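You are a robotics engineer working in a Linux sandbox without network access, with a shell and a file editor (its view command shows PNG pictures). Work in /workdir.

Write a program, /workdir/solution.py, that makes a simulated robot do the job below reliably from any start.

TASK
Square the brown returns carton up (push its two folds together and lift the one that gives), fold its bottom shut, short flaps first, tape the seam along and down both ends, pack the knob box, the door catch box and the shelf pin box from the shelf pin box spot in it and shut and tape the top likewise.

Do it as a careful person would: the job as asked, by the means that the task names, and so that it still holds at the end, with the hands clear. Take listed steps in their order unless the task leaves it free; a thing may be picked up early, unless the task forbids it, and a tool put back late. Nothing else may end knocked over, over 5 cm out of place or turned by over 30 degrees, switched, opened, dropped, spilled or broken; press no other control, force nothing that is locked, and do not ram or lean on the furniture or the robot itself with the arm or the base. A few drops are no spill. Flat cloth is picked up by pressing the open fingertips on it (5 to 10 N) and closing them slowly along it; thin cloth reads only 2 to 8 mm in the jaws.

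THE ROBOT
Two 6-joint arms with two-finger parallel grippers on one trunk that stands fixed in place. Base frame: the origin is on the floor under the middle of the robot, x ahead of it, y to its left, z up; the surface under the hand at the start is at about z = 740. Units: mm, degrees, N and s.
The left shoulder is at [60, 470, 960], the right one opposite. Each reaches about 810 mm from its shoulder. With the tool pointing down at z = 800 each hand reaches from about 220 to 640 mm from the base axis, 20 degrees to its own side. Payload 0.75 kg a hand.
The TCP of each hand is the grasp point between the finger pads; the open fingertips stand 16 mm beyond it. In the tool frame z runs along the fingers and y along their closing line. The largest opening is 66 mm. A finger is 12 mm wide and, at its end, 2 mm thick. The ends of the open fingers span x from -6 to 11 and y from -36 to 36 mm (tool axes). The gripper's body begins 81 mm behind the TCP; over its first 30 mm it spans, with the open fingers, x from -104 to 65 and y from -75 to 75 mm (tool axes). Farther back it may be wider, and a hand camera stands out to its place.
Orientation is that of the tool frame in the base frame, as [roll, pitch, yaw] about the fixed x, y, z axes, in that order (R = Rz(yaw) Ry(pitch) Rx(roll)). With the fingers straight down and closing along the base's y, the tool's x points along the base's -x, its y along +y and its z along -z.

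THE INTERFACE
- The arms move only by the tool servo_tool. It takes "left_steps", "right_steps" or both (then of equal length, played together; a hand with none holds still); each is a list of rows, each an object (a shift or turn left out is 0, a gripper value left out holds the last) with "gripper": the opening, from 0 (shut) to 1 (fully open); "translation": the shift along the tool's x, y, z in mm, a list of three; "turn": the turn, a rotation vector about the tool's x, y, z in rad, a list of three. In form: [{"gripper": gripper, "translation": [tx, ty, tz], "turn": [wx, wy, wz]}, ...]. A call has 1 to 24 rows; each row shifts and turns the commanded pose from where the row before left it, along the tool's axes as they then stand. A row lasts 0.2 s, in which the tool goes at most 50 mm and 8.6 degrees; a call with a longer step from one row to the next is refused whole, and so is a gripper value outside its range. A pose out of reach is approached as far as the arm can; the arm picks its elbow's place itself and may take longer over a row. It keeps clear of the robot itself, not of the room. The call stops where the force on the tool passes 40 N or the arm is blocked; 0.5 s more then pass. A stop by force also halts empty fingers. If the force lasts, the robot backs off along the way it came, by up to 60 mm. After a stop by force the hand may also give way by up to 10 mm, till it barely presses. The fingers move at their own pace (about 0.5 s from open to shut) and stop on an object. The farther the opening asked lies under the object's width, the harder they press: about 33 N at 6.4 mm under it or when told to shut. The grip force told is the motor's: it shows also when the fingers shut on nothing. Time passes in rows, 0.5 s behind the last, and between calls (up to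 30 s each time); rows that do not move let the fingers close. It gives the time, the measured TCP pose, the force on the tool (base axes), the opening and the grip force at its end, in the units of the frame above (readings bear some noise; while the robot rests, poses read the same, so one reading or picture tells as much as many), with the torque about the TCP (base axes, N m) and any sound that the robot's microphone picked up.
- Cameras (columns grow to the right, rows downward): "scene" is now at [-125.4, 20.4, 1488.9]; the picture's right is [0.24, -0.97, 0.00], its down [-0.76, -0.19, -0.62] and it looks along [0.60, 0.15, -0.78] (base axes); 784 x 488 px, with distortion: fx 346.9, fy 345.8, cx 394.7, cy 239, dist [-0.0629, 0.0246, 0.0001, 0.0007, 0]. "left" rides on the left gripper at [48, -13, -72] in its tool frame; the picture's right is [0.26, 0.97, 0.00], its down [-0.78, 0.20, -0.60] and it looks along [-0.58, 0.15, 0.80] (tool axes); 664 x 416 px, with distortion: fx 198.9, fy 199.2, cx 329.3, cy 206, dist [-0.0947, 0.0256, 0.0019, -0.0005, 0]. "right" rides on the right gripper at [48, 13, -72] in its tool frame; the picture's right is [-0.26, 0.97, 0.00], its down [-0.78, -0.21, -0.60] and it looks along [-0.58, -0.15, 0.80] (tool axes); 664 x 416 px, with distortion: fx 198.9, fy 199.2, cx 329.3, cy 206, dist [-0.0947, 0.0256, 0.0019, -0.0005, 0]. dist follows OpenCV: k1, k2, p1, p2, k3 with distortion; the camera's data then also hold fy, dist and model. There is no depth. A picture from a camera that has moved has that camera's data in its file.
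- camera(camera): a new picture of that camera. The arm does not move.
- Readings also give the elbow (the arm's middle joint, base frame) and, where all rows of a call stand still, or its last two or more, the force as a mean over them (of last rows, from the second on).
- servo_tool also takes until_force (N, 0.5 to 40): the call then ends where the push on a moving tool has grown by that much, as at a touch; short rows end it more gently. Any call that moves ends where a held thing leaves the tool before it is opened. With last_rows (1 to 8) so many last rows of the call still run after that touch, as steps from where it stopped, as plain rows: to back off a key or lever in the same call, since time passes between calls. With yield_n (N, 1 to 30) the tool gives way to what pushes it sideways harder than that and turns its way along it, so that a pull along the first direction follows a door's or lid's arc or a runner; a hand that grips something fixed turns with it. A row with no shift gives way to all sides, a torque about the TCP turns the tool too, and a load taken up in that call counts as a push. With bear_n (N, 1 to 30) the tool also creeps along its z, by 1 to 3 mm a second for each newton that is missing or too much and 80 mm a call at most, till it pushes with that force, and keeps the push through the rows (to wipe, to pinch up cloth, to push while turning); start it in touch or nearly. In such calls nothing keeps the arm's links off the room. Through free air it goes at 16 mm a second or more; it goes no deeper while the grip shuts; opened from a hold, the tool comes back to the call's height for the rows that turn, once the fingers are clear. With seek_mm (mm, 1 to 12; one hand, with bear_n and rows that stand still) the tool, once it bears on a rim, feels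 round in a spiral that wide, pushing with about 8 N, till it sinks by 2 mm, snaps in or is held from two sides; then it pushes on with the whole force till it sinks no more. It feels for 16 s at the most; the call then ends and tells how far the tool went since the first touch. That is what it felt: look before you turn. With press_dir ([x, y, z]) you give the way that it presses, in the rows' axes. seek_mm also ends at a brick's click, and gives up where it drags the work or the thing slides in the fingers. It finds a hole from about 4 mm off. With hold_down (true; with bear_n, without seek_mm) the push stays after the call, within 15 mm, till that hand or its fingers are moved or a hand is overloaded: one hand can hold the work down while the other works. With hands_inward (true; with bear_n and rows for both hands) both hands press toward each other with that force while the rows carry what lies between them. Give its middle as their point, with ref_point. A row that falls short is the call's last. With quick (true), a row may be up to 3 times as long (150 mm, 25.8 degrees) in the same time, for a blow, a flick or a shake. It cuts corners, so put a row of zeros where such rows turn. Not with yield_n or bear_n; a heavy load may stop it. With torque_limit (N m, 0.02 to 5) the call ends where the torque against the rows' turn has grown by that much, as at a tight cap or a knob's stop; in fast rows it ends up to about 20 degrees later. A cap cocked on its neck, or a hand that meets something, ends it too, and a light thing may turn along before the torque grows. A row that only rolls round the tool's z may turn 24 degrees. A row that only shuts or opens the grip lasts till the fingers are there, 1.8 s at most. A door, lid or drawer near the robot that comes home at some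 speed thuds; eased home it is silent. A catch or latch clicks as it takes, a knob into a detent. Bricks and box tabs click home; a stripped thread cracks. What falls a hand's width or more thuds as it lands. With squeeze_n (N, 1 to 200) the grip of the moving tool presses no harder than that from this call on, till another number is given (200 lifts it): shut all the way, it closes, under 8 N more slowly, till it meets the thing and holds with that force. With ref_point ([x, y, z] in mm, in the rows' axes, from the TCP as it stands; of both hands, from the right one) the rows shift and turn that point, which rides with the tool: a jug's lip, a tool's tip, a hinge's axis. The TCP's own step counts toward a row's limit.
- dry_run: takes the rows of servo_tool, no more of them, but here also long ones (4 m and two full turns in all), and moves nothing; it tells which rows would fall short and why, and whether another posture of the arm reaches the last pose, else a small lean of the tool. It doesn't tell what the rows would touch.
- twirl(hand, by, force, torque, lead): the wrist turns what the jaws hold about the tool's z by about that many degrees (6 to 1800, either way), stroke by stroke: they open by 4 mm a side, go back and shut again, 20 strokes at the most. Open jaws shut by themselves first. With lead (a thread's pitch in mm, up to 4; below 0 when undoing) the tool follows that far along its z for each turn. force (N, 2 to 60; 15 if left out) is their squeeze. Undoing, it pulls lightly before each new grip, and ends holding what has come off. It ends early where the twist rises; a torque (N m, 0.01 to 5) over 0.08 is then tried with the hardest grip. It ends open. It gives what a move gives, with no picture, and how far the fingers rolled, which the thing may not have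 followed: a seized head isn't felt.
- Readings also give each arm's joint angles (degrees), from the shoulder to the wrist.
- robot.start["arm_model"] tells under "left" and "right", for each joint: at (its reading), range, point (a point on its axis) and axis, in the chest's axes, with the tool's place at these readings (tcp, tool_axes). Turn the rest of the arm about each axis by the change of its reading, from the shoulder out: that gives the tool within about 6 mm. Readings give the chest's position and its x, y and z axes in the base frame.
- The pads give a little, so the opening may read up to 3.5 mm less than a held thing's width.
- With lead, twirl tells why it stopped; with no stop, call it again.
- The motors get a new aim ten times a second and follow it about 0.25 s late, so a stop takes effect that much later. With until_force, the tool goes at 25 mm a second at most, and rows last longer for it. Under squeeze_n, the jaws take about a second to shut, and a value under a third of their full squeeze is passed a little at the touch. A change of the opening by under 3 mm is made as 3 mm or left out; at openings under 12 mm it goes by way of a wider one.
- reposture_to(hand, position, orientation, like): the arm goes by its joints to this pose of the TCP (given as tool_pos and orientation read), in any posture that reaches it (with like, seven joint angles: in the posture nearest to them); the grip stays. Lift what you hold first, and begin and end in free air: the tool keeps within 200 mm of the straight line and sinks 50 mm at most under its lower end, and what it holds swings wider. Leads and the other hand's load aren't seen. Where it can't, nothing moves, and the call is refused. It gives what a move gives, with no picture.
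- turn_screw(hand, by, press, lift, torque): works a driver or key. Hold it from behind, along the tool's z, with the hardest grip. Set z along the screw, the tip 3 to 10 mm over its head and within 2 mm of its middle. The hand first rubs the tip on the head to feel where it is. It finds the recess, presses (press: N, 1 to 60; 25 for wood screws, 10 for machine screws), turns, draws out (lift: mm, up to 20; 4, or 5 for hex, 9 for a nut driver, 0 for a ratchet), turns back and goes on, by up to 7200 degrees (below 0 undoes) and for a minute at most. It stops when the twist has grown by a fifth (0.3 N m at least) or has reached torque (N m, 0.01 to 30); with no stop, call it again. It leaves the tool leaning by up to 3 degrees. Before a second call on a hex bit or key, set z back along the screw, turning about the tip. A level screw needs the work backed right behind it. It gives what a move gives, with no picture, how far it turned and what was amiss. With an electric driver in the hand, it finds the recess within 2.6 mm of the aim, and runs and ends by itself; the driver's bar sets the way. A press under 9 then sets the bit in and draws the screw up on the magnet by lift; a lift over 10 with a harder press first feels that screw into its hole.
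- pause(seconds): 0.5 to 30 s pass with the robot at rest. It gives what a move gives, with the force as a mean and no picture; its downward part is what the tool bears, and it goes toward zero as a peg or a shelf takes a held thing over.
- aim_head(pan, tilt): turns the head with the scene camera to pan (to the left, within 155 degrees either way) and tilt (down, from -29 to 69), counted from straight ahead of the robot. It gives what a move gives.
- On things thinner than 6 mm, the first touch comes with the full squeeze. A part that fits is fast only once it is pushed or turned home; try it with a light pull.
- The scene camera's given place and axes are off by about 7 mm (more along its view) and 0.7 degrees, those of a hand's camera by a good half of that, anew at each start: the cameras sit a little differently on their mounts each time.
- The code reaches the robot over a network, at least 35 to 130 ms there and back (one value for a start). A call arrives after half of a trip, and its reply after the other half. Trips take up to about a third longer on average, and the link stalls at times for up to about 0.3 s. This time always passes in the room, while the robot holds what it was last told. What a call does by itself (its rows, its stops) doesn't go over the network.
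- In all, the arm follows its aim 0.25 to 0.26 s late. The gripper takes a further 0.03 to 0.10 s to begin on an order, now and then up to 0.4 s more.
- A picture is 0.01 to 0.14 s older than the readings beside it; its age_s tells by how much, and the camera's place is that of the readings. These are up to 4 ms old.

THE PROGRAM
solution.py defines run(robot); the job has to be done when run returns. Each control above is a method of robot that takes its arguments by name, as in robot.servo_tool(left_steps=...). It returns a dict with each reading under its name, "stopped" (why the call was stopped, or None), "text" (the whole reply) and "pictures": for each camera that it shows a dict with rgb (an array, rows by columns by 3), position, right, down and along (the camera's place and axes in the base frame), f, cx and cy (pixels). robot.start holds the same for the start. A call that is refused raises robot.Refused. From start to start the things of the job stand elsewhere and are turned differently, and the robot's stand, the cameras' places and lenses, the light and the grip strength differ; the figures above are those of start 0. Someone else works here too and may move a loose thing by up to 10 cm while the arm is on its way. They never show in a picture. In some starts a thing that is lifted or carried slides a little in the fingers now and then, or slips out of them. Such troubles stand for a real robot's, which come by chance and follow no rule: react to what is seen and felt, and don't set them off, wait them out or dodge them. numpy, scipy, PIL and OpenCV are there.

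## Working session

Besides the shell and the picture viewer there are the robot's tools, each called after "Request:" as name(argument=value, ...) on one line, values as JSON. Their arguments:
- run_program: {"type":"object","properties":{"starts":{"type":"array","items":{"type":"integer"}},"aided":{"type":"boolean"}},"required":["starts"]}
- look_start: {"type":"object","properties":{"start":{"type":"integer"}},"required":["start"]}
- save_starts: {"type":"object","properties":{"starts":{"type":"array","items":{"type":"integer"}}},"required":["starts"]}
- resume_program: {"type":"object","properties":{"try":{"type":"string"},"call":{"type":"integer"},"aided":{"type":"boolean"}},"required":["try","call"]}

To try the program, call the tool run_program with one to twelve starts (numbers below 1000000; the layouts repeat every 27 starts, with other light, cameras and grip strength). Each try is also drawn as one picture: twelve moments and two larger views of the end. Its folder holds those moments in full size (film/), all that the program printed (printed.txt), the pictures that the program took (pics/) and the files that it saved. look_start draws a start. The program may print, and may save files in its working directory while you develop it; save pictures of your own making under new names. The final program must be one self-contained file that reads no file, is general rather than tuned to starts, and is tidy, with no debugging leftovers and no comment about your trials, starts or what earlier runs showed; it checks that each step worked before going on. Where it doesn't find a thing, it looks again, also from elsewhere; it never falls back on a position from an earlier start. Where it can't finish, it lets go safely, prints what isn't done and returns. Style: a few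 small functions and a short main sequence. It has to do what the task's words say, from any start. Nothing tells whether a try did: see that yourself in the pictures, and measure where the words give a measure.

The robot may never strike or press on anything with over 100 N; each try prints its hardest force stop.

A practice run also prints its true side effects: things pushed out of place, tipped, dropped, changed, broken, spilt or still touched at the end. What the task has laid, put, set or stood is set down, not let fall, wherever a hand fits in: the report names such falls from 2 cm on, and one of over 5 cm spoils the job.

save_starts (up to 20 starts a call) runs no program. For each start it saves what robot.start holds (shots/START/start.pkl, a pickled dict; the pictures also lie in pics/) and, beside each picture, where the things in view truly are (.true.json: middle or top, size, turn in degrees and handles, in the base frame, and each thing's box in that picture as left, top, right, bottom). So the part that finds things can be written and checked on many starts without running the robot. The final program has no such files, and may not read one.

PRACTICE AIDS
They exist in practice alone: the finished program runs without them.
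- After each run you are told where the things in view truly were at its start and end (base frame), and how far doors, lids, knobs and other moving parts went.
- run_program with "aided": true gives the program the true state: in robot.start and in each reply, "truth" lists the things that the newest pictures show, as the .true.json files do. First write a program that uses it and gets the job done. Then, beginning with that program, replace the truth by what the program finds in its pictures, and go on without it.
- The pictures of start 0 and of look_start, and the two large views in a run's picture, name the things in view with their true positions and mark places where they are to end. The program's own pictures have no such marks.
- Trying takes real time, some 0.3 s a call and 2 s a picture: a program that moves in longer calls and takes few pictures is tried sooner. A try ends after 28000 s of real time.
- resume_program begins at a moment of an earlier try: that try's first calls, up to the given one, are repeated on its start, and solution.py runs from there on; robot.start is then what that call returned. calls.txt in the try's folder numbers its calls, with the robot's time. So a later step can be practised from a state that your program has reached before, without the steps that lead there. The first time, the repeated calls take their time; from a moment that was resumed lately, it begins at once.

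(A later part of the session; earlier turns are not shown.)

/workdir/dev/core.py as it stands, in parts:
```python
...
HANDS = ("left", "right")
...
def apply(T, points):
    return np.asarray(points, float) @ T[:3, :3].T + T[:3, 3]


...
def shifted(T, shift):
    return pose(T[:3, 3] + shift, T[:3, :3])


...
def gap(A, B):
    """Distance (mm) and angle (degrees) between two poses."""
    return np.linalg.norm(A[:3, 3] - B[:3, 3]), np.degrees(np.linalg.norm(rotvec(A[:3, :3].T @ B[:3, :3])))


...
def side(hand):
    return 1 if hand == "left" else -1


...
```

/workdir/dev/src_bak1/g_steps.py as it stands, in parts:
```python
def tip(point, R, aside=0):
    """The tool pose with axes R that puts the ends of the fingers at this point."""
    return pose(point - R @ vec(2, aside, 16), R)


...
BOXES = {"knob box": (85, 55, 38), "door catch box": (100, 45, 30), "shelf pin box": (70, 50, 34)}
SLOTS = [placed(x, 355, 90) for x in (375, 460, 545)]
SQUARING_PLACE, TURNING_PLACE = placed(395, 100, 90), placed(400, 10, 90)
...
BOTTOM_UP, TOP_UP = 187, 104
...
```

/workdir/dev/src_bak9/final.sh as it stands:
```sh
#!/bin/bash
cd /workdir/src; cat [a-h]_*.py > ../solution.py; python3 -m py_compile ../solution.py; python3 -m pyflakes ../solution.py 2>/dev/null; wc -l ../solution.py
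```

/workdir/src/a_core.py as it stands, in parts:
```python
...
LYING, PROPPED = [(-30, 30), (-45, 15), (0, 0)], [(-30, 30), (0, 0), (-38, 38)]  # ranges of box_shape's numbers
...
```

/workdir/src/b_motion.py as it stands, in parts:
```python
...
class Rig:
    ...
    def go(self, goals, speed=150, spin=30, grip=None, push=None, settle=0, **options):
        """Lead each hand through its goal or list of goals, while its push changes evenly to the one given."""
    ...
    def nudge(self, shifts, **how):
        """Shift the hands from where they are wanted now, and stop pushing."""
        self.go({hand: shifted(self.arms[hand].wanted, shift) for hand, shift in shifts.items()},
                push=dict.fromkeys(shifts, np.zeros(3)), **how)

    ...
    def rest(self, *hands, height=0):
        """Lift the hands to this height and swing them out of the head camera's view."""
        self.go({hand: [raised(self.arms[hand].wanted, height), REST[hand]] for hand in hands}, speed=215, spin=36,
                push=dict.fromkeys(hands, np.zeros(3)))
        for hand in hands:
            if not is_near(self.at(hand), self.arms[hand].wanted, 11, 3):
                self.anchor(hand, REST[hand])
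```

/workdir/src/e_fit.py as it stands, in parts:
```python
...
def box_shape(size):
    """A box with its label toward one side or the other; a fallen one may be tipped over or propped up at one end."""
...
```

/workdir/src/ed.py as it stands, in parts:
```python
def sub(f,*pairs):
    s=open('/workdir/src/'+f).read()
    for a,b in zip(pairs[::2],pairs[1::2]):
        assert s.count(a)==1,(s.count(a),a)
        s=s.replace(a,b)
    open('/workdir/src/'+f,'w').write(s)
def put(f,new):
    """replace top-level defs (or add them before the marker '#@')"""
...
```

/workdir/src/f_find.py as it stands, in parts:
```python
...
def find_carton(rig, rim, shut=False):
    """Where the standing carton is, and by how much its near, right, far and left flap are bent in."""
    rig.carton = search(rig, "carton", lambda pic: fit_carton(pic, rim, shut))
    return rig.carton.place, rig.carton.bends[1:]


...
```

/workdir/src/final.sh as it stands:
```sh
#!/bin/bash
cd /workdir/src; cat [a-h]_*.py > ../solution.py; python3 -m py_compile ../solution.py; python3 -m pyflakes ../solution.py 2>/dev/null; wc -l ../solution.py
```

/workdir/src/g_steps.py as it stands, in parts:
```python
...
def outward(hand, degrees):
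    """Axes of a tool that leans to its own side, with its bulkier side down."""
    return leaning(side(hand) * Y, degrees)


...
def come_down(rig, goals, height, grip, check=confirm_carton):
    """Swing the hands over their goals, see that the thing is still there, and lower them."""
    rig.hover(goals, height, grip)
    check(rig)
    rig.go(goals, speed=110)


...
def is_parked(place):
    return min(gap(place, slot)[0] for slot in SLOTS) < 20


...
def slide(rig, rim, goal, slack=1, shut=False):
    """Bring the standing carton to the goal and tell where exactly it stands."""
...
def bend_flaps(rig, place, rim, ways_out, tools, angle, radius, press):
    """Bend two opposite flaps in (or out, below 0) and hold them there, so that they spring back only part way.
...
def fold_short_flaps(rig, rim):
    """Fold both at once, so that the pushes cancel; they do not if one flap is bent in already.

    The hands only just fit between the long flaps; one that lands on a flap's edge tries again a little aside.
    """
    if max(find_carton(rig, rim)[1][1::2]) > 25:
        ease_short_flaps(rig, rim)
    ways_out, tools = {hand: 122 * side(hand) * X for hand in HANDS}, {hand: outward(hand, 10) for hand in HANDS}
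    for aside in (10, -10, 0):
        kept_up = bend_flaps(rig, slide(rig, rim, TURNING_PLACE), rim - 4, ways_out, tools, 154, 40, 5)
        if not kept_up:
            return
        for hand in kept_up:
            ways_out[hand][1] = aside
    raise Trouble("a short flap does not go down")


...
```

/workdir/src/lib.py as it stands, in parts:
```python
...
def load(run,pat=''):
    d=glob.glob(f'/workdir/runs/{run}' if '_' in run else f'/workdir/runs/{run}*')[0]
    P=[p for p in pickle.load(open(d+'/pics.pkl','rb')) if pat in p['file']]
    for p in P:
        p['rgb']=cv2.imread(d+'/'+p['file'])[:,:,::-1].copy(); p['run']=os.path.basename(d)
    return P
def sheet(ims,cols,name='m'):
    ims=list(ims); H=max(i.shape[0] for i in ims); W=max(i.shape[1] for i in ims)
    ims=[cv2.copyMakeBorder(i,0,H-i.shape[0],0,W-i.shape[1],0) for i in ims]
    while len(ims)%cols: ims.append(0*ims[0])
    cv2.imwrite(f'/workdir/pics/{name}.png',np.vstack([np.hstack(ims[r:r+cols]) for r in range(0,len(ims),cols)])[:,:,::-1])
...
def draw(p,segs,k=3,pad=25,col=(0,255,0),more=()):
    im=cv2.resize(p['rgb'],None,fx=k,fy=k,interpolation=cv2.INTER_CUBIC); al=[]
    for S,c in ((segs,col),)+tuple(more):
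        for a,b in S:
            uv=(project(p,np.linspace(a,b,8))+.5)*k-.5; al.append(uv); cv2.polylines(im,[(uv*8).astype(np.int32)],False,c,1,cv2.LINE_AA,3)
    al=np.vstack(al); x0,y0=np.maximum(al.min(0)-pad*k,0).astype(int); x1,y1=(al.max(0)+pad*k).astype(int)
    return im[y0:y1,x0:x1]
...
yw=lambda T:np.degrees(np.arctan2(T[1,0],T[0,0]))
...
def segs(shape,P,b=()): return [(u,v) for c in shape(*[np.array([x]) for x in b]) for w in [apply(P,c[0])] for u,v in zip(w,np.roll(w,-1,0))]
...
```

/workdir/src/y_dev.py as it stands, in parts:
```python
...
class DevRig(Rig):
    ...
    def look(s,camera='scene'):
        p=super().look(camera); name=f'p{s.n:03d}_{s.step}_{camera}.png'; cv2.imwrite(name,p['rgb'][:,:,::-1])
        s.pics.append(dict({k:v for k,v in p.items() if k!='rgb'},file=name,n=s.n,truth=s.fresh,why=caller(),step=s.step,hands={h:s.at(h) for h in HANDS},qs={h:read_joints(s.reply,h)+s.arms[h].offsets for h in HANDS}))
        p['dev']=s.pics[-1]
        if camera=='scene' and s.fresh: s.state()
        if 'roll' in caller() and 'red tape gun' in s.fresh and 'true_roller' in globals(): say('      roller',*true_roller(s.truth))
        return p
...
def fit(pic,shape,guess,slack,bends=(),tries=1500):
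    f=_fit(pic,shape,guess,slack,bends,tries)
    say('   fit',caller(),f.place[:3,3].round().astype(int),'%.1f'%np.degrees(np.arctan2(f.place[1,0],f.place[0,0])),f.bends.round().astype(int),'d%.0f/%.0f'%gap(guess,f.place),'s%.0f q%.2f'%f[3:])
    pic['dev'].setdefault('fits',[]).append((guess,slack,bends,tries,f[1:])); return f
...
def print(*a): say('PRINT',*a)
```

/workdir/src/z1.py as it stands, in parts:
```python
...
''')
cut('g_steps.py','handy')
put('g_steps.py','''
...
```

```bash
cd /workdir/src; cat ed.py; cat lib.py; cat marg.py; cat v.py; cat py; cat ends.sh; grep -n "confirm(" [a-h]_*.py y_dev.py x_*.py
```

```text
def sub(f,*pairs):
    s=open('/workdir/src/'+f).read()
    for a,b in zip(pairs[::2],pairs[1::2]):
        assert s.count(a)==1,(s.count(a),a)
        s=s.replace(a,b)
    open('/workdir/src/'+f,'w').write(s)
def put(f,new):
    """replace top-level defs (or add them before the marker '#@')"""
    import re
    s=open('/workdir/src/'+f).read()
    for d in re.split(r'\n\n\n(?=def |class )',new.strip('\n')):
        name=re.match(r'(def|class) (\w+)',d).group(0)
        m=re.search(r'^'+name+r'\b.*?(?=\n\n\n|\n*\Z)',s,re.S|re.M)
        if m: s=s[:m.start()]+d+s[m.end():]; at=m.start()+len(d)
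        else:
            at=locals().get('at',len(s.rstrip('\n'))); s=s[:at]+'\n\n\n'+d+s[at:]; at+=3+len(d)
    open('/workdir/src/'+f,'w').write(s)
def cut(f,*names):
    import re
    s=open('/workdir/src/'+f).read()
    for n in names:
        s,k=re.subn(r'\n\n\ndef '+n+r'\b.*?(?=\n\n\n|\n*\Z)','',s,1,re.S); assert k,n
    open('/workdir/src/'+f,'w').write(s)
import glob,pickle,sys,os,time
for f in sorted(glob.glob('/workdir/src/[a-h]_*.py')): exec(compile(open(f).read(),f,'exec'))
np.set_printoptions(precision=2,suppress=True,linewidth=200)
def load(run,pat=''):
    d=glob.glob(f'/workdir/runs/{run}' if '_' in run else f'/workdir/runs/{run}*')[0]
    P=[p for p in pickle.load(open(d+'/pics.pkl','rb')) if pat in p['file']]
    for p in P:
        p['rgb']=cv2.imread(d+'/'+p['file'])[:,:,::-1].copy(); p['run']=os.path.basename(d)
    return P
def sheet(ims,cols,name='m'):
    ims=list(ims); H=max(i.shape[0] for i in ims); W=max(i.shape[1] for i in ims)
    ims=[cv2.copyMakeBorder(i,0,H-i.shape[0],0,W-i.shape[1],0) for i in ims]
    while len(ims)%cols: ims.append(0*ims[0])
    cv2.imwrite(f'/workdir/pics/{name}.png',np.vstack([np.hstack(ims[r:r+cols]) for r in range(0,len(ims),cols)])[:,:,::-1])
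def _e(o,t,r): return vec(*o),pose(t,turn(np.radians(r)))
E25={'left':_e((.64,.08,-.1,-.17,-1.19,3.15),(2.7,-2.8,-5.2),(-.3,-.03,-.09)),'right':_e((-1.16,-.12,0,1.54,1.51,-.4),(.6,2.2,-2.3),(-.46,-.17,-.13)),'scene':_e([0]*6,(.8,-.6,7.7),(-.73,.39,-.36))}
def fix25(P):
    for p in P: p['pose']=true_pose(p,*E25[p['camera']])
    return P
def draw(p,segs,k=3,pad=25,col=(0,255,0),more=()):
    im=cv2.resize(p['rgb'],None,fx=k,fy=k,interpolation=cv2.INTER_CUBIC); al=[]
    for S,c in ((segs,col),)+tuple(more):
        for a,b in S:
            uv=(project(p,np.linspace(a,b,8))+.5)*k-.5; al.append(uv); cv2.polylines(im,[(uv*8).astype(np.int32)],False,c,1,cv2.LINE_AA,3)
    al=np.vstack(al); x0,y0=np.maximum(al.min(0)-pad*k,0).astype(int); x1,y1=(al.max(0)+pad*k).astype(int)
    return im[y0:y1,x0:x1]
def wire(T,size):
    C=np.array([(x,y,z) for x in(-.5,.5) for y in(-.5,.5) for z in(0,1)]); W=apply(T,C*size)
    return [(W[i],W[j]) for i in range(8) for j in range(i) if abs(C[i]-C[j]).sum()==1]
def load6(run):
    P=load(run); mounts={}
    for p in P:
        p['told']=p['pose']=told_pose(p); h=p['camera']
        if h in HANDS:
            p['mount']=mounts.setdefault(h,inv(read_pose(p['reply'],h))@p['pose']); p['joints']=nearest_posture(h,p['told']@inv(p['mount']),p['joints'][h])
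    return P
import json
def shot(s):
    p=dict(pickle.load(open(f'/workdir/shots/{s}/start.pkl','rb'))['pictures']['scene'],camera='scene',file=str(s)); p['told']=p['pose']=told_pose(p)
    f=glob.glob(f'/workdir/shots/{s}/pics/*scene*.true.json'); t=json.load(open(f[0])) if f else []
    p['truth']={x['name'].replace('brown returns ','').replace('carton ',''):x for x in (t if isinstance(t,list) else t['things'])}; return p
yw=lambda T:np.degrees(np.arctan2(T[1,0],T[0,0]))
def true_state(T):
    """('sleeve',pose,angle) or (rim,pose,[skew,near,right,far,left])"""
    l=T.get('left wall'); f=T.get('carton')
    if not l: return None
    ax=np.array(l['axis'])
    if abs(ax[2])<.05: return 'sleeve',placed(*(2*np.array(l['centre'])-l['pivot'])[:2],np.degrees(np.arctan2(ax[1],ax[0]))-90)@pose((-120,0,0)),[l['now']]
    if abs(ax[2])<.995 or not f: return None
    z=f['centre'][2]
    if min(abs(z-876),abs(z-792))>4: return None
    P=placed(*f['centre'][:2],f['yaw']%180); n=P[:3,1]; P=placed(*(np.array(l['centre'])-122*P[:3,0])[:2],f['yaw']%180)
    names=[f'{k} bottom flap' for k in('front','right','back','left')] if z>830 else [f'{k} top flap' for k in('back','right','front','left')]
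    return BOTTOM_UP if z>830 else TOP_UP,P,[l['now']-90]+[T[k]['now'] if k in T else np.nan for k in names]
def segs(shape,P,b=()): return [(u,v) for c in shape(*[np.array([x]) for x in b]) for w in [apply(P,c[0])] for u,v in zip(w,np.roll(w,-1,0))]
def plain(f):
    p=json.load(open(f[:-3]+'json')); p.update(rgb=cv2.imread(f)[:,:,::-1].copy(),camera=f[:-4].split('_')[-1]); p['told']=p['pose']=told_pose(p); return p
import glob,re,sys
out=[]
for f in sorted(sum((glob.glob(f'/workdir/runs/{p}*/dev.txt') for p in sys.argv[1:]),[])):
    L=[l for l in open(f) if l.lstrip().startswith('fit ')]
    for a,b in zip(L,L[1:]):
        if 'short_flaps_are_in.fit_carton' in a and b.split()[1].endswith('.short_flaps_are_in'):
            s=lambda l:int(l.split()[-2][1:]); out.append((s(b)-s(a),f.split('/')[-2],re.sub(' +',' ',a.split(']',1)[1].split(']')[0])))
print(len(out)); [print(*o) for o in sorted(out)[:14]]
from lib import *
P=load('077_start57'); p=[q for q in P if q['n']==105][0]; c=[q for q in P if q['camera']=='left' and q['n']>85][0]
f=fit_box(p,'shelf pin box',LYING); sh=box_shape(BOXES['shelf pin box'])
T=placed(556-17,349,-90)
g=fit(p,sh,T,(5,5,0,0,0,3),LYING,2000); print(f[1:],g[1:])
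sheet([draw(p,[],k=7,pad=0,more=[(segs(sh,f.place,f.bends)[:1],(0,255,0)),([(T[:3,3]+(-60,-70,0),T[:3,3]+(-60,-70,1)),(T[:3,3]+(70,70,40),T[:3,3]+(70,70,41))],(0,0,0))]),draw(p,segs(sh,f.place,f.bends),k=7,pad=8),draw(p,segs(sh,g.place,g.bends),k=7,pad=8)],3)
#!/bin/bash
cd /workdir/src; PYTHONPATH=/workdir/src:$PYTHONPATH OMP_NUM_THREADS=1 OPENBLAS_NUM_THREADS=1 exec python3 "$@"
#!/bin/bash
# ends.sh run : last scene and right pictures of all its starts
cd /workdir/runs; mkdir -p /tmp/e; rm -f /tmp/e/*
for d in $1_start*; do s=${d#*start}; cp $(ls $d/pics/*scene.png | sort -V | tail -1) /tmp/e/s${s}_scene.png; cp $(ls $d/pics/*right.png | sort -V | tail -1) /tmp/e/r${s}_right.png; done
python3 /workdir/dev/mont.py m 4 2 crop=290,160,500,330 /tmp/e/s*.png; python3 /workdir/dev/mont.py m2 4 1.1 crop=150,20,520,290 /tmp/e/r*.png
f_find.py:99:def confirm(pic, what, shape, place, bends=(), reach=(105, 105, 30), least=0.5):
f_find.py:120:    return confirm(rig.look(), "carton", shape, place, list(zip(bends, bends)))
f_find.py:124:    return confirm(rig.look("left"), name, box_shape(BOXES[name]), place, rig.ways[name], (65, 16, 10), 0.78)
f_find.py:129:    return confirm(pic, "tape gun", gun_shape(pic, place), levelled(place)) @ inv(levelled(place)) @ place
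```

```bash
cd /workdir/runs/073_start57; ls; ls pics | head -80; sed -n 1,60p calls.txt | cut -c1-160; ls /workdir/dev
```

```text
calls.txt
film
film.png
pics
printed.txt
solution.py
000_left.json
000_left.png
000_right.json
000_right.png
000_scene.json
000_scene.png
003_scene.json
003_scene.png
005_left.json
005_left.png
006_right.json
006_right.png
009_left.json
009_left.png
010_right.json
010_right.png
012_left.json
012_left.png
013_right.json
013_right.png
016_left.json
016_left.png
017_right.json
017_right.png
019_left.json
019_left.png
020_right.json
020_right.png
023_left.json
023_left.png
024_right.json
024_right.png
026_left.json
026_left.png
027_right.json
027_right.png
030_left.json
030_left.png
031_right.json
031_right.png
038_scene.json
038_scene.png
039_scene.json
039_scene.png
040_scene.json
040_scene.png
044_left.json
044_left.png
057_scene.json
057_scene.png
058_scene.json
058_scene.png
059_scene.json
059_scene.png
063_left.json
063_left.png
075_scene.json
075_scene.png
076_scene.json
076_scene.png
077_scene.json
077_scene.png
080_left.json
080_left.png
087_scene.json
087_scene.png
088_scene.json
088_scene.png
089_scene.json
089_scene.png
093_left.json
093_left.png
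104_scene.json
104_scene.png
105_scene.json
105_scene.png
106_scene.json
106_scene.png
109_left.json
109_left.png
1 1.3 s aim_head
2 4.7 s servo_tool
3 4.7 s camera
4 8.7 s servo_tool
5 8.8 s camera
6 8.8 s camera
7 13.2 s servo_tool
8 13.2 s camera
9 13.3 s camera
10 16.9 s servo_tool
11 17.0 s camera
12 17.0 s camera
13 20.4 s servo_tool
14 20.4 s camera
15 20.5 s camera
16 24.6 s servo_tool
17 24.7 s camera
18 24.7 s camera
19 27.5 s servo_tool
20 27.6 s camera
21 27.6 s camera
22 30.2 s servo_tool
23 30.2 s camera
24 30.3 s camera
25 33.7 s servo_tool
26 33.8 s camera
27 33.8 s camera
28 39.2 s servo_tool
29 40.0 s servo_tool
30 59.0 s reposture_to
31 59.8 s reposture_to
32 59.9 s camera
33 66.0 s camera
34 72.2 s camera
35 81.3 s servo_tool
36 82.5 s servo_tool
37 82.5 s camera
38 87.0 s servo_tool
39 89.2 s servo_tool
40 90.5 s servo_tool
41 94.1 s servo_tool
42 95.0 s servo_tool
43 96.2 s servo_tool
44 97.8 s servo_tool
45 99.0 s servo_tool
46 102.5 s servo_tool
47 102.5 s camera
48 108.5 s camera
49 114.5 s camera
50 123.8 s servo_tool
51 125.0 s servo_tool
52 125.0 s camera
53 129.5 s servo_tool
54 132.2 s servo_tool
55 133.6 s servo_tool
56 136.3 s servo_tool
57 137.3 s servo_tool
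58 138.4 s servo_tool
59 139.6 s servo_tool
60 140.8 s servo_tool
an1.py
an10.py
an2.py
an3.py
an4.py
an5.py
an6.py
an7.py
an8.py
an9.py
cam.py
core.py
dry.py
e1.py
e10.py
e11.py
e12.py
e13.py
e14.py
e15.py
e16.py
e17.py
e18.py
e19.py
e2.py
e20.py
e21.py
e22.py
e23.py
e24.py
e3.py
e4.py
e5.py
e6.py
e7.py
e8.py
e9.py
kin.py
last.sh
lib0.py
mk.sh
mont.py
off.py
rig.py
rv.py
s25.py
src_bak1
src_bak2
src_bak3
src_bak4
src_bak5
src_bak6
src_bak7
src_bak8
src_bak9
tq.py
```

```bash
cd /workdir/src; cp -r /workdir/src /workdir/dev/src_bak10; cat > /tmp/fix.py <<'EOF'
from ed import *
sub('f_find.py',
'''def confirm(pic, what, shape, place, bends=(), reach=(105, 105, 30), least=0.5):
    """Tell where exactly a thing is, just before it is touched, unless someone has moved it."""
    near, far = (fit(pic, shape, place, (x, y, 0, 0, 0, yaw), bends, 4000) for x, y, yaw in ((12, 10, 8), reach))
''',
'''def confirm(pic, what, shape, place, bends=(), reaches=((12, 10, 8), (105, 105, 30)), least=0.5):
    """Tell where exactly a thing is, just before it is touched, unless someone has moved it."""
    near, far = (fit(pic, shape, place, (x, y, 0, 0, 0, yaw), bends, 4000) for x, y, yaw in reaches)
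''',
'''    return confirm(rig.look("left"), name, box_shape(BOXES[name]), place, rig.ways[name], (65, 16, 10), 0.78)
''',
'''    reaches = (12, 22, 8), (65, 22, 10)  # from afar, a label's edge can pass for a long side
    return confirm(rig.look("left"), name, box_shape(BOXES[name]), place, rig.ways[name], reaches, 0.78)
''')
sub('g_steps.py',
'''    return min(gap(place, slot)[0] for slot in SLOTS) < 20
''',
'''    return any(np.all(np.abs(place[:2, 3] - slot[:2, 3]) < (30, 18)) for slot in SLOTS)
''')
EOF
./py /tmp/fix.py
cat > /tmp/cb.py <<'EOF'
from lib import *
import re,ast
# all confirm_box fits in dev runs: re-evaluate with old and new reaches
for d in sorted(glob.glob('/workdir/runs/07[0-7]_start*')):
    if os.path.exists(d+'/dev.txt'):
        L=[l for l in open(d+'/dev.txt') if 'confirm_box' in l]
        print(os.path.basename(d),len(L))
print(''.join(L[:6]))
EOF
./py /tmp/cb.py; sed -n 1,140p y_dev.py | cut -c1-220; cat x_log.py
```

```text
070_start22 0
070_start23 0
070_start4 0
070_start40 14
070_start41 19
071_start22 0
071_start23 0
071_start4 0
072_start22 0
072_start23 0
072_start4 0
075_start56 8
076_start56 0
077_start56 11
077_start57 23
077_start58 8
077_start60 6
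077_start62 8
077_start64 8
   fit confirm_box.confirm [309 172 740] -84.6 [  4 -27   0] d0/0 s872 q1.60
   fit confirm_box.confirm [309 172 740] -84.6 [  8 -15   0] d0/0 s870 q1.60
   fit confirm_box.confirm [425 118 740] 75.0 [-17 -19   0] d0/0 s641 q1.32
   fit confirm_box.confirm [425 118 740] 75.0 [-15 -29   0] d0/0 s641 q1.32
   fit confirm_box.confirm [546  80 740] -56.2 [ 24 -32   0] d1/1 s796 q1.70
   fit confirm_box.confirm [546  80 740] -56.2 [14 -4  0] d1/1 s796 q1.70



import pickle, glob, sys, traceback, time
np.set_printoptions(precision=1, suppress=True, linewidth=220)
def say(*a):
    with open('dev.txt','a') as f: f.write(' '.join(map(str,a))+'\n')
def load(h,q):
    T,P,A=chain(h,q); m=.79*.75*(P[2]-P[0])+.74*(.38*P[2]+.62*P[4]-P[0])+.96*(P[4]+125*T[:3,2]-P[0])
    return 9.81e-3*A[1]@np.cross(m,-Z)
def caller():
    n=[f.name for f in traceback.extract_stack() if f.name not in('call','play','go','look','caller','_truth','fit','locate','search','<lambda>','<listcomp>','<genexpr>','<dictcomp>')]
    return '.'.join(n[-2:])
class DevRig(Rig):
    n=0
    def begin(s):
        s.truth={}; s.pics=[]; s.log=[]; s.note(s.robot.start)
    def note(s,r):
        s.fresh={t['name'].replace('brown returns ','').replace('carton ',''):t for t in r.get('truth') or []}; s.truth.update(s.fresh)
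    def call(s,name,**k):
        s.n+=1; r=super().call(name,**k); s.note(r)
        s.log.append((s.n,name,k,{a:b for a,b in r.items() if a not in('pictures','truth','text')}))
        for h in HANDS:
            if h+'_steps' in k or k.get('hand')==h:
                T=s.at(h); W=s.arms[h].wanted; q=read_joints(r,h); e=T[:3,3]-W[:3,3]
                if len(k.get(h+'_steps',()))==24 and np.abs(e).max()>15 and not r['stopped']: continue
                say(f"#{s.n} t{r['t']:.0f} {caller()} {h[0]} p{T[:3,3].round().astype(int)} e{e.round().astype(int)} a{gap(T,W)[1]:.0f} F{np.round(r.get(h+'_mean force',r[h+'_wrist_force'])).astype(int)} g{r[h+'_grip_wid
        known=('stops so far','stopped','text','t','truth','pictures','taken')
        ex={a:b for a,b in r.items() if not a.startswith(('left_','right_','chest','head pan','left joints allow','right joints allow','stopped')) and a not in known}
        if r['stopped'] or ex: say('    !!',s.n,(r['stopped'] or '')[:150],str(ex)[:200])
        return r
    def look(s,camera='scene'):
        p=super().look(camera); name=f'p{s.n:03d}_{s.step}_{camera}.png'; cv2.imwrite(name,p['rgb'][:,:,::-1])
        s.pics.append(dict({k:v for k,v in p.items() if k!='rgb'},file=name,n=s.n,truth=s.fresh,why=caller(),step=s.step,hands={h:s.at(h) for h in HANDS},qs={h:read_joints(s.reply,h)+s.arms[h].offsets for h in HANDS}))
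        p['dev']=s.pics[-1]
        if camera=='scene' and s.fresh: s.state()
        if 'roll' in caller() and 'red tape gun' in s.fresh and 'true_roller' in globals(): say('      roller',*true_roller(s.truth))
        return p
    def play(s,rows,options):
        n=FILM.get(caller().split('.')[-1])
        if not n: return super().play(rows,options)
        for i in range(0,max(map(len,rows.values())),n):
            super().play({h:r[i:i+n] for h,r in rows.items()},options)
            for c in FILM.get('cams',('scene',)): s.look(c)
    def state(s):
        f=s.fresh; out=[]
        for k in ('carton','red tape gun',*BOXES):
            if k in f: t=f[k]; out.append(f"{k[:3]}{np.array(t.get('centre',t.get('top'))).astype(int).tolist()}{t.get('yaw',0):.0f}/{t.get('tilt','')}".replace(' ',''))
        if 'left wall' in f: out.append(f"th{f['left wall']['now']:.0f}")
        out+=[''.join(w[0] for w in k.split()[:2])+f"={t['now']:.0f}" for k,t in sorted(f.items(),key=lambda a:a[0].split()[::-1]) if 'flap' in k]
        line=' '.join(o for o in out if o not in getattr(s,'last',''))
        if line: say('   T',s.n,line)
        s.last=out
def run(robot):
    if RESUME:
        rig=DevRig.__new__(DevRig); d=pickle.load(open(glob.glob(f'/workdir/runs/{RESUME[0]}*')[0]+f'/ck_{RESUME[1]}.pkl','rb'))
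        arms=d.pop('arms'); rig.__dict__.update(d); rig.robot=robot; rig.arms={h:Arm.__new__(Arm) for h in HANDS}; rig.pics=[]; rig.log=[]; rig.carton=None
        for h in HANDS: rig.arms[h].__dict__.update(arms[h])
        rig.step='resume'; rig.reply=robot.start
        for h in HANDS: rig.anchor(h,REST[h])
    else:
        rig=DevRig(robot); rig.begin()
    steps=PLAN(); names=[s[0] for s in steps]
    try:
        for name,f,*a in steps[names.index(RESUME[1]) if RESUME else 0:]:
            rig.step=name; say(f'== {name} at call {rig.n} cpu {time.process_time():.0f}')
            pickle.dump(dict({k:v for k,v in rig.__dict__.items() if k not in('robot','pics','log','carton')},arms={h:a_.__dict__ for h,a_ in rig.arms.items()}),open(f'ck_{name}.pkl','wb'))
            if name==STOP: break
            DO(rig,f,*a)
        rig.step='end'; rig.look(); say('== finished',rig.n)
    except Exception:
        say('EXC',repr(sys.exc_info()[1]),[(x.name,x.lineno) for x in traceback.extract_tb(sys.exc_info()[2])]); rig.step='exc'; rig.look()
    pickle.dump(rig.log,open('log.pkl','wb')); pickle.dump(rig.pics,open('pics.pkl','wb'))
RESUME=STOP=None; FILM={}
class Abort(Exception): pass
LIMIT=2
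def DO(rig,what,step,check,*a):
    n=[0]
    def st(*a):
        n[0]+=1
        if n[0]>LIMIT: raise Abort(what)
        try: step(*a)
        except Trouble as e: say('TROUBLE',rig.n,str(e)[:200],[x.name for x in traceback.extract_tb(e.__traceback__)][1:]); raise
    def ck(*a):
        try: r=check(*a)
        except Trouble as e: say('TROUBLE in check',e); r=False
        say('CHECK',rig.step,r); return r or check.__name__ in LAX
    if not attempt(rig,what,st,ck,*a): raise Abort(what)
LAX=()
NAMES='survey clear square stand short1 long1 tape1 flip splay pack1 pack2 pack3 short2 long2 tape2 tidy'.split()
def PLAN(): return [(n,*s) for n,s in zip(NAMES,STEPS)]
_fit,_tint=fit,tape_tint
def fit(pic,shape,guess,slack,bends=(),tries=1500):
    f=_fit(pic,shape,guess,slack,bends,tries)
    say('   fit',caller(),f.place[:3,3].round().astype(int),'%.1f'%np.degrees(np.arctan2(f.place[1,0],f.place[0,0])),f.bends.round().astype(int),'d%.0f/%.0f'%gap(guess,f.place),'s%.0f q%.2f'%f[3:])
    pic['dev'].setdefault('fits',[]).append((guess,slack,bends,tries,f[1:])); return f
def tape_tint(*a):
    r=_tint(*a); say('   tint',(100*r).astype(int)); return r
def print(*a): say('PRINT',*a)


def true_carton(t):
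    f,l=t['carton'],t['left wall']; P=placed(*f['centre'][:2],f['yaw']%180); n=P[:3,1]
    return shifted(P,n*87*np.sign(n@(l['centre']-P[:3,3])))
def true_roller(t):
    g=t['red tape gun']; P=true_carton(t); c,h=apply(inv(P),[g['centre'],g['handles'][0]]); d=c-h
    psi=np.arctan2(-d[2],d[0])-np.arctan2(17,93.5); R=rot(Y,np.degrees(psi))@rot(X,-90); r=c+R@ROLLER; r[1]+=d[1]*1.5
    return r-(0,0,t['carton']['centre'][2]+53-TABLE),round(np.degrees(psi))
```

```bash
cd /workdir/src; nproc; cat > /tmp/cb.py <<'EOF'
from lib import *
from multiprocessing import Pool
jobs=[]
for d in sorted(glob.glob('/workdir/runs/0[67]*_start*')):
    if not os.path.exists(d+'/pics.pkl'): continue
    try: P=pickle.load(open(d+'/pics.pkl','rb'))
    except Exception as e: continue
    for p in P:
        if 'confirm_box' in p.get('why','') and p.get('fits'):
            p['dir']=d; jobs.append(p)
print(len(jobs))
def work(p):
    p['rgb']=cv2.imread(p['dir']+'/'+p['file'])[:,:,::-1].copy()
    guess,slack,bends,tries,_=p['fits'][0]
    T={k:v for k,v in p['truth'].items() if k in BOXES}
    if not T: return None
    name=min(T,key=lambda k:np.linalg.norm(np.array(T[k].get('centre',T[k].get('top')))[:2]-guess[:2,3]))
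    tr=np.array(T[name].get('centre',T[name].get('top')))[:2]
    out=[]
    for reaches in (((12,10,8),(65,16,10)),((12,22,8),(65,22,10))):
        try:
            pl=confirm(p,name,box_shape(BOXES[name]),guess,bends,reaches,0.78)
            out.append(((tr-pl[:2,3])@pl[:2,:2]).round().astype(int).tolist())
        except Trouble: out.append('moved')
    return os.path.basename(p['dir']),p['n'],name,((tr-guess[:2,3])@guess[:2,:2]).round().astype(int).tolist(),out
with Pool(4) as pool: R=[r for r in pool.map(work,jobs) if r]
same=0
for r in R:
    a,b=r[4]
    if a!='moved' and b!='moved' and np.abs(np.subtract(a,b)).max()<=1 and np.abs(a).max()<6: same+=1
    else: print(*r)
print('same & good',same,'of',len(R))
EOF
time ./py /tmp/cb.py
```

```text
2
248multiprocessing.pool.RemoteTraceback: 
"""
Traceback (most recent call last):
  File "/tmp/cb.py", line 22, in work
    pl=confirm(p,name,box_shape(BOXES[name]),guess,bends,reaches,0.78)
  File "/workdir/src/f_find.py", line 101, in confirm
    near, far = (fit(pic, shape, place, (x, y, 0, 0, 0, yaw), bends, 4000) for x, y, yaw in reaches)
    ^^^^^^^^^
  File "/workdir/src/f_find.py", line 101, in <genexpr>
    near, far = (fit(pic, shape, place, (x, y, 0, 0, 0, yaw), bends, 4000) for x, y, yaw in reaches)
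                 ~~~^^^^^^^^^^^^^^^^^^^^^^^^^^^^^^^^^^^^^^^^^^^^^^^^^^^^^^
  File "/workdir/src/e_fit.py", line 80, in fit
    scores = np.concatenate([score(some, 4) for some in np.array_split(best, tries // 250)])
                             ~~~~~^^^^^^^^^
  File "/workdir/src/e_fit.py", line 72, in score
    support, length = measure(values, sigma)
                      ~~~~~~~^^^^^^^^^^^^^^^
  File "/workdir/src/e_fit.py", line 69, in measure
    [corners @ R.transpose(0, 2, 1) + origins for corners in shape(*values[:, 6:].T)])
                                                             ~~~~~^^^^^^^^^^^^^^^^^^
TypeError: box_shape.<locals>.shape() missing 1 required positional argument: 'slope'
"""

The above exception was the direct cause of the following exception:

Traceback (most recent call last):
  File "/tmp/cb.py", line 26, in <module>
    with Pool(4) as pool: R=[r for r in pool.map(work,jobs) if r]
                                        ~~~~~~~~^^^^^^^^^^^
TypeError: box_shape.<locals>.shape() missing 1 required positional argument: 'slope'

real	4m39.361s
user	6m49.687s
sys	1m28.506s
```

```bash
cd /workdir/src; cat > /tmp/fix.py <<'EOF'
from ed import *
put('g_steps.py','''
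def ease_short_flaps(rig):
    """Bend each short top flap half way in by itself, while the other hand keeps the carton from sliding away."""
    for hand, other in (HANDS, HANDS[::-1]):
        place, away = slide(rig, TOP_UP, TURNING_PLACE, 1.5), 25 * side(other) * Y
        prop = tip(apply(place, (130 * side(other), 0, TOP_UP - 18)), outward(other, 40))
        come_down(rig, {other: shifted(prop, away)}, 1030, grip=0)
        rig.go({other: prop}, speed=40)
        bend_flaps(rig, place, TOP_UP - 4, {hand: 122 * side(hand) * X}, {hand: outward(hand, 10)}, 90, 55, 0)
        rig.nudge({other: away})
        rig.rest(other, height=1030)
''')
sub('g_steps.py','''    """Fold both at once, so that the pushes cancel; they do not if one flap is bent in already.
''','''    """Fold both at once, so that the pushes cancel; they do not if packing has bent one flap in already.
''','''    if max(find_carton(rig, rim)[1][1::2]) > 25:
        ease_short_flaps(rig, rim)
''','''    if rim == TOP_UP and max(find_carton(rig, rim)[1][1::2]) > 25:
        ease_short_flaps(rig)
''')
EOF
./py /tmp/fix.py; python3 marg.py 077 075 076; cat sf.py sf2.py
sed -i "s/guess,slack,bends,tries,_=p\['fits'\]\[0\]/guess,slack,bends,tries,_=p['fits'][0]; bends=bends if len(bends)==3 else LYING/; s/Pool(4)/Pool(2)/" /tmp/cb.py; (./py /tmp/cb.py > /tmp/cb.out 2>&1 &) 
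```

```text
19
-333 077_start58  123.8 [10 13 8 40 1
-314 077_start60  131.9 [0 3 3 2 2
-255 077_start58  131.6 [1 2 2 0 1
-245 077_start64  131.8 [ 4 -1 4 6 0
-220 077_start64  132.2 [3 1 2 1 3
-129 077_start64  132.5 [-2 2 2 3 5
-122 076_start56  131.2 [ -1 -27 66 -21 93
-103 076_start56  130.2 [ -1 -24 65 -22 94
-95 076_start56  130.5 [ 0 -27 65 -22 92
-84 077_start58  89.5 [-5 49 33 22 72
-79 077_start58  131.3 [10 10 15 1 1
-47 076_start56  129.8 [ -3 -27 65 -21 93
-39 077_start58  130.8 [ 9 13 97 -1 -1
12 075_start56  88.3 [ 1 -25 98 -27 98
from lib import *
# short flap check on the pictures before/after the tow to the taping place
def margin(pic,rim):
    free=fit_carton(pic,rim); out=[]
    for which in((2,),(4,),(2,4)):
        bends=[(76,100) if n in which else (b,b) for n,b in enumerate(free.bends)]
        out.append(round(fit(pic,free.shape,free.place,(3,3,0,0,0,1),bends).score-free.score))
    return free.place[:2,3].round(),round(yw(free.place)),free.bends.round(),round(free.score),out
for s in range(56,66):
    E=pickle.load(open(f'/tmp/cal{s}.pkl','rb'))[2]; d=f'/workdir/runs/073_start{s}'
    C=[l.split() for l in open(d+'/calls.txt')]; cam=[i for i,c in enumerate(C) if c[3]=='camera']; F=sorted(glob.glob(d+'/pics/*.png'))[3:]
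    assert len(F)==len(cam)
    pauses=[i for i,c in enumerate(C) if c[3]=='pause' and float(c[1])-float(C[i-1][1])>9.5]
    for k,rim in((0,BOTTOM_UP),(3,TOP_UP)):
        if len(pauses)>5: print('extra pauses',s,len(pauses))
        j=np.searchsorted(cam,pauses[k])
        for f in(F[j],F[j+3]):
            p=plain(f); p['pose']=true_pose(p,*E['scene']); print(s,rim,f[-13:-10],*margin(p,rim))
from lib import *
for run,S in(('073',range(56,66)),('068',(44,45,46,47,48,50,52,53,54))):
  for s in S:
    d=f'/workdir/runs/{run}_start{s}'
    C=[l.split() for l in open(d+'/calls.txt')]; cam=[i for i,c in enumerate(C) if c[3]=='camera']; F=sorted(glob.glob(d+'/pics/*.png'))[3:]
    pauses=[i for i,c in enumerate(C) if c[3]=='pause' and float(c[1])-float(C[i-1][1])>9.5]; out=[]
    for k,rim in((0,BOTTOM_UP),(3,TOP_UP)):
        j=np.searchsorted(cam,pauses[k]); p=plain(F[j-2])
        if run=='073': p['pose']=true_pose(p,*pickle.load(open(f'/tmp/cal{s}.pkl','rb'))[2]['scene'])
        out.append(fit_carton(p,rim).bends.round())
    print(s,len(pauses),*out)
```

```bash
cd /workdir/src; ./final.sh; ./smoke.py 2>&1 | tail -8; awk 'length>120' [a-h]_*.py; diff ../runs/073_start56/solution.py ../solution.py; sleep 200; cat /tmp/cb.out
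```

```text
1469 ../solution.py
square_up trouble the carton does not stay where it is put
smoke ok
755c755
< def confirm(pic, what, shape, place, bends=(), reach=(105, 105, 30), least=0.5):
---
> def confirm(pic, what, shape, place, bends=(), reaches=((12, 10, 8), (105, 105, 30)), least=0.5):
757c757
<     near, far = (fit(pic, shape, place, (x, y, 0, 0, 0, yaw), bends, 4000) for x, y, yaw in ((12, 10, 8), reach))
---
>     near, far = (fit(pic, shape, place, (x, y, 0, 0, 0, yaw), bends, 4000) for x, y, yaw in reaches)
780c780,781
<     return confirm(rig.look("left"), name, box_shape(BOXES[name]), place, rig.ways[name], (65, 16, 10), 0.78)
---
>     reaches = (12, 22, 8), (65, 22, 10)  # from afar, a label's edge can pass for a long side
>     return confirm(rig.look("left"), name, box_shape(BOXES[name]), place, rig.ways[name], reaches, 0.78)
916c917
<     return min(gap(place, slot)[0] for slot in SLOTS) < 20
---
>     return any(np.all(np.abs(place[:2, 3] - slot[:2, 3]) < (30, 18)) for slot in SLOTS)
925c926
<     set_box(rig, name, place @ PACKING[name], 970)
---
>     set_box(rig, name, place @ PACKING[name], 1000)
927c928
<     rig.rest("left", height=970)
---
>     rig.rest("left", height=985)
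1000c1001
<     for rise in (1, -1.5, 3.5, -3.5):
---
>     for rise in (1, -1.5, -4, 3.5, -6.5):
1096a1098,1109
> def ease_short_flaps(rig):
>     """Bend each short top flap half way in by itself, while the other hand keeps the carton from sliding away."""
>     for hand, other in (HANDS, HANDS[::-1]):
>         place, away = slide(rig, TOP_UP, TURNING_PLACE, 1.5), 25 * side(other) * Y
>         prop = tip(apply(place, (130 * side(other), 0, TOP_UP - 18)), outward(other, 40))
>         come_down(rig, {other: shifted(prop, away)}, 1030, grip=0)
>         rig.go({other: prop}, speed=40)
>         bend_flaps(rig, place, TOP_UP - 4, {hand: 122 * side(hand) * X}, {hand: outward(hand, 10)}, 90, 55, 0)
>         rig.nudge({other: away})
>         rig.rest(other, height=1030)
> 
> 
1098c1111,1116
<     """The hands only just fit between the long flaps; one that lands on a flap's edge tries again a little aside."""
---
>     """Fold both at once, so that the pushes cancel; they do not if packing has bent one flap in already.
> 
>     The hands only just fit between the long flaps; one that lands on a flap's edge tries again a little aside.
>     """
>     if rim == TOP_UP and max(find_carton(rig, rim)[1][1::2]) > 25:
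>         ease_short_flaps(rig)
1109a1128
>     """Turned to the taping place, the carton may show an upright short flap that was seen edge-on before."""
1110a1130,1132
>     if rig.carton.bends[1] < 15 and not short_flaps_are_in(rig, rim):
>         fold_short_flaps(rig, rim)
>         raise Trouble("a short flap was still up")
1341c1363
<     return fit(pic, free.shape, free.place, (3, 3, 0, 0, 0, 1), bends).score > free.score - 55
---
>     return fit(pic, free.shape, free.place, (3, 3, 0, 0, 0, 1), bends).score > free.score - 28
1405a1428,1430
>     with suppress(Trouble):
>         if rig.at(hand)[2, 3] < 1035:  # back along the fingers first, lest they lift what they are wedged against
>             rig.nudge({hand: -40 * arm.wanted[:3, 2]}, speed=60)
248
```

```bash
sleep 150; cat /tmp/cb.out
```

```text
248
```

```bash
sleep 120; cat /tmp/cb.out; ps aux | grep cb.py | head
```

```text
248
agent     8516  0.0  0.0   4320  2644 ?        S    21:40   0:00 grep cb.py
```

```bash
for i in $(seq 55); do pgrep -f cb.py >/dev/null || break; sleep 10; done; cat /tmp/cb.out
```

```text
248
061_start32 37 knob box [-23, 51] ['moved', 'moved']
061_start33 37 knob box [1, -7] [[2, -6], [2, -7]]
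061_start33 52 door catch box [1, 9] [[1, 8], [1, 8]]
061_start33 67 shelf pin box [2, -8] [[2, -6], [2, -6]]
061_start33 302 knob box [1, -7] [[1, -7], [1, -7]]
061_start33 321 door catch box [0, -9] [[1, -7], [1, -7]]
061_start33 340 shelf pin box [0, 8] [[-1, 7], [-1, 7]]
061_start49 37 knob box [-7, 3] [[-8, 2], [-8, 2]]
061_start49 52 door catch box [9, 7] [[8, 8], [8, 8]]
061_start49 66 shelf pin box [9, 6] [[8, 8], [8, 8]]
061_start49 76 shelf pin box [-10, -5] [[-9, -7], [-9, -7]]
061_start49 87 shelf pin box [-8, -7] [[-8, -8], [-8, -8]]
061_start49 319 knob box [-6, -8] [[-6, -9], [-6, -9]]
061_start49 338 door catch box [9, 8] [[9, 10], [9, 10]]
061_start49 357 shelf pin box [-6, -9] [[-8, -10], [-8, -10]]
061_start51 37 knob box [4, 7] [[1, 10], [1, 10]]
061_start51 52 door catch box [-6, -10] [[-2, -11], [-2, -11]]
061_start51 66 shelf pin box [10, 5] [[9, 5], [9, 5]]
061_start51 77 shelf pin box [9, 7] [[7, 8], [7, 7]]
061_start51 310 knob box [-8, -11] [[-7, -11], [-7, -11]]
061_start51 329 door catch box [-6, -11] [[-5, -12], [-5, -12]]
061_start51 348 shelf pin box [-7, -11] [[-6, -12], [-6, -11]]
063_start28 37 knob box [-2, -7] [[-2, -6], [-2, -6]]
063_start28 52 door catch box [3, -6] [[-3, -5], [2, 6]]
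063_start28 66 shelf pin box [-3, -7] [[-2, -6], [-2, -6]]
063_start28 77 shelf pin box [3, 7] [[2, 6], [2, 6]]
063_start28 302 knob box [-1, -8] [[-3, -7], [-3, -6]]
063_start28 321 door catch box [1, 8] [[2, 6], [2, 6]]
063_start28 340 shelf pin box [0, -7] [[-2, -6], [-2, -6]]
063_start29 37 knob box [-33, -56] ['moved', 'moved']
063_start29 55 knob box [7, 4] [[8, 4], [8, 3]]
063_start29 70 door catch box [-10, -1] [[-8, -1], [-8, -1]]
063_start29 84 shelf pin box [9, 0] [[7, 0], [7, 0]]
063_start29 95 shelf pin box [-9, -1] [[-7, -2], [-7, -2]]
063_start29 337 knob box [-10, 2] [[-1, -1], [-1, 15]]
063_start29 356 door catch box [-9, -1] [[-6, -2], [-6, -2]]
063_start29 375 shelf pin box [10, 0] [[6, 1], [6, 1]]
063_start30 37 knob box [9, 2] [[9, 0], [9, 0]]
063_start30 52 door catch box [-6, -12] [[-4, -10], [-4, -10]]
063_start30 66 shelf pin box [12, 3] [[11, 2], [11, 2]]
063_start30 77 shelf pin box [11, 4] [[10, 4], [10, 4]]
063_start30 313 knob box [5, 17] [[6, 13], [6, 13]]
063_start30 332 door catch box [-3, -15] [[-3, -14], [-3, -14]]
063_start30 351 shelf pin box [-3, -15] [[-5, -15], [-5, -15]]
063_start37 52 door catch box [69, 36] ['moved', 'moved']
063_start37 72 door catch box [-2, 15] ['moved', [-2, 2]]
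063_start51 37 knob box [-3, -8] [[-1, -9], [-1, -9]]
063_start51 52 door catch box [-5, -10] [[-2, -11], [-2, -11]]
063_start51 66 shelf pin box [9, 5] [[8, 6], [8, 6]]
063_start51 77 shelf pin box [-8, -5] [[-7, -7], [-7, -7]]
063_start51 300 shelf pin box [-4, 73] ['moved', 'moved']
063_start51 319 knob box [-8, -9] [[-6, -10], [-6, -10]]
063_start51 338 door catch box [5, 11] [[4, 11], [4, 11]]
063_start51 370 door catch box [-5, -11] [[-4, -11], [-4, -11]]
063_start51 389 shelf pin box [-6, -11] [[-6, -11], [-6, -11]]
063_start51 411 shelf pin box [6, 11] [[5, 12], [5, 12]]
066_start40 112 shelf pin box [7, 4] [[7, 3], [7, 3]]
066_start40 368 door catch box [7, 5] [[6, 5], [6, 5]]
067_start22 36 shelf pin box [-9, -6] [[-10, -7], [-10, -7]]
067_start22 59 knob box [-7, 4] [[-8, 3], [-8, 3]]
067_start22 81 shelf pin box [-10, -11] [[-14, -10], [-14, -10]]
067_start22 96 door catch box [9, 7] [[9, 6], [9, 7]]
067_start22 118 door catch box [10, -7] ['moved', [9, 7]]
067_start22 138 door catch box [-9, -7] [[-9, -7], [-9, -7]]
067_start23 94 knob box [-18, -11] ['moved', 'moved']
067_start23 124 knob box [-18, -11] ['moved', 'moved']
067_start4 36 door catch box [-45, 27] ['moved', 'moved']
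069_start47 334 door catch box [5, 4] [[3, 6], [3, 6]]
069_start48 52 door catch box [-2, 14] [[-1, 11], [-1, 0]]
069_start55 37 knob box [2, -9] [[-2, -1], [2, 6]]
069_start55 52 door catch box [-1, -7] [[-1, -6], [-1, -6]]
069_start55 66 shelf pin box [-4, -6] [[-3, -6], [-3, -6]]
069_start55 77 shelf pin box [-4, -7] [[-3, -6], [-3, -6]]
069_start55 312 knob box [-1, -8] [[-2, -7], [-2, -7]]
069_start55 331 door catch box [-2, -8] [[-1, -7], [-1, -7]]
069_start55 350 shelf pin box [1, 8] [[2, 7], [2, 7]]
070_start40 66 shelf pin box [7, 4] [[7, 3], [7, 3]]
070_start40 343 shelf pin box [-6, -5] [[-6, -5], [-6, -5]]
070_start41 493 shelf pin box [5, 78] ['moved', 'moved']
075_start56 507 knob box [-11, -1] [[-7, -2], [-7, -2]]
075_start56 530 knob box [-10, -1] [[-6, -2], [-6, -2]]
075_start56 580 door catch box [14, -1] [[7, 1], [7, 1]]
075_start56 630 shelf pin box [12, -3] [[6, 1], [6, 1]]
077_start56 37 knob box [-9, -2] [[-8, -3], [-8, -3]]
077_start56 52 door catch box [64, 43] ['moved', 'moved']
077_start56 72 door catch box [-10, 0] [[-9, -1], [-9, -1]]
077_start56 86 shelf pin box [-10, 1] [[-8, 1], [-8, 1]]
077_start56 97 shelf pin box [-10, 0] [[-6, -2], [-6, -2]]
077_start57 37 knob box [9, 3] [[9, 0], [9, 0]]
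077_start57 52 door catch box [5, 12] [[4, 11], [4, 11]]
077_start57 66 shelf pin box [12, 4] [[11, 3], [11, 3]]
077_start57 77 shelf pin box [11, 5] [[11, 4], [11, 5]]
077_start57 92 shelf pin box [-4, -31] ['moved', [-7, -15]]
077_start57 113 shelf pin box [-4, -31] ['moved', [-7, -15]]
077_start57 134 shelf pin box [4, 31] ['moved', [7, 15]]
077_start57 155 shelf pin box [-4, -31] ['moved', [-7, -15]]
077_start57 176 shelf pin box [4, 31] ['moved', [7, 15]]
077_start60 37 knob box [1, -8] [[2, -8], [2, -8]]
077_start60 52 door catch box [2, 10] [[2, 9], [2, 9]]
077_start60 67 shelf pin box [3, -10] [[2, -8], [2, -8]]
same & good 148 of 248
```

```bash
cd /workdir/src; cat > v.py <<'EOF'
from lib import *
P=load('063_start29'); p=[q for q in P if q['n']==337][0]
guess,slack,bends,tries,_=p['fits'][0]; print(p['fits'][0][1:4],p['truth'].get('knob box'))
sh=box_shape(BOXES['knob box']); ims=[]
for r in ((12,10,8),(12,22,8),(65,16,10),(65,22,10)):
    f=fit(p,sh,guess,(r[0],r[1],0,0,0,r[2]),LYING,4000); print(r,f.place[:2,3],yw(f.place),f.bends,f.score,f.support); ims.append(draw(p,segs(sh,f.place,f.bends),k=2,pad=35))
sheet(ims,4)
EOF
./py v.py
```

```text
((12, 10, 0, 0, 0, 8), [(-30, 30), (-45, 15)], 4000) {'name': 'knob box', 'centre': [544.0, 362.0, 759.0], 'size': [85.0, 55.0, 38.0], 'yaw': -90.0, 'tilt': 0, 'foot_top_z': [740.0, 778.0]}
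(12, 10, 8) [545.45 360.96] -89.656966050434 [30.  -2.5  0. ] 447.87065550320995 1.0175507452651857
(12, 22, 8) [529.02 360.81] -89.5132042791955 [ 25.12 -16.88   0.  ] 515.8814295436009 1.0723970046847953
(65, 16, 10) [529.02 360.82] -89.33806152435177 [ 30.   -22.32   0.  ] 519.1878049258762 1.075730913481047
(65, 22, 10) [528.94 360.91] -89.64869994376244 [ 29.9 -17.6   0. ] 538.4916766877068 1.0945919626087106
```

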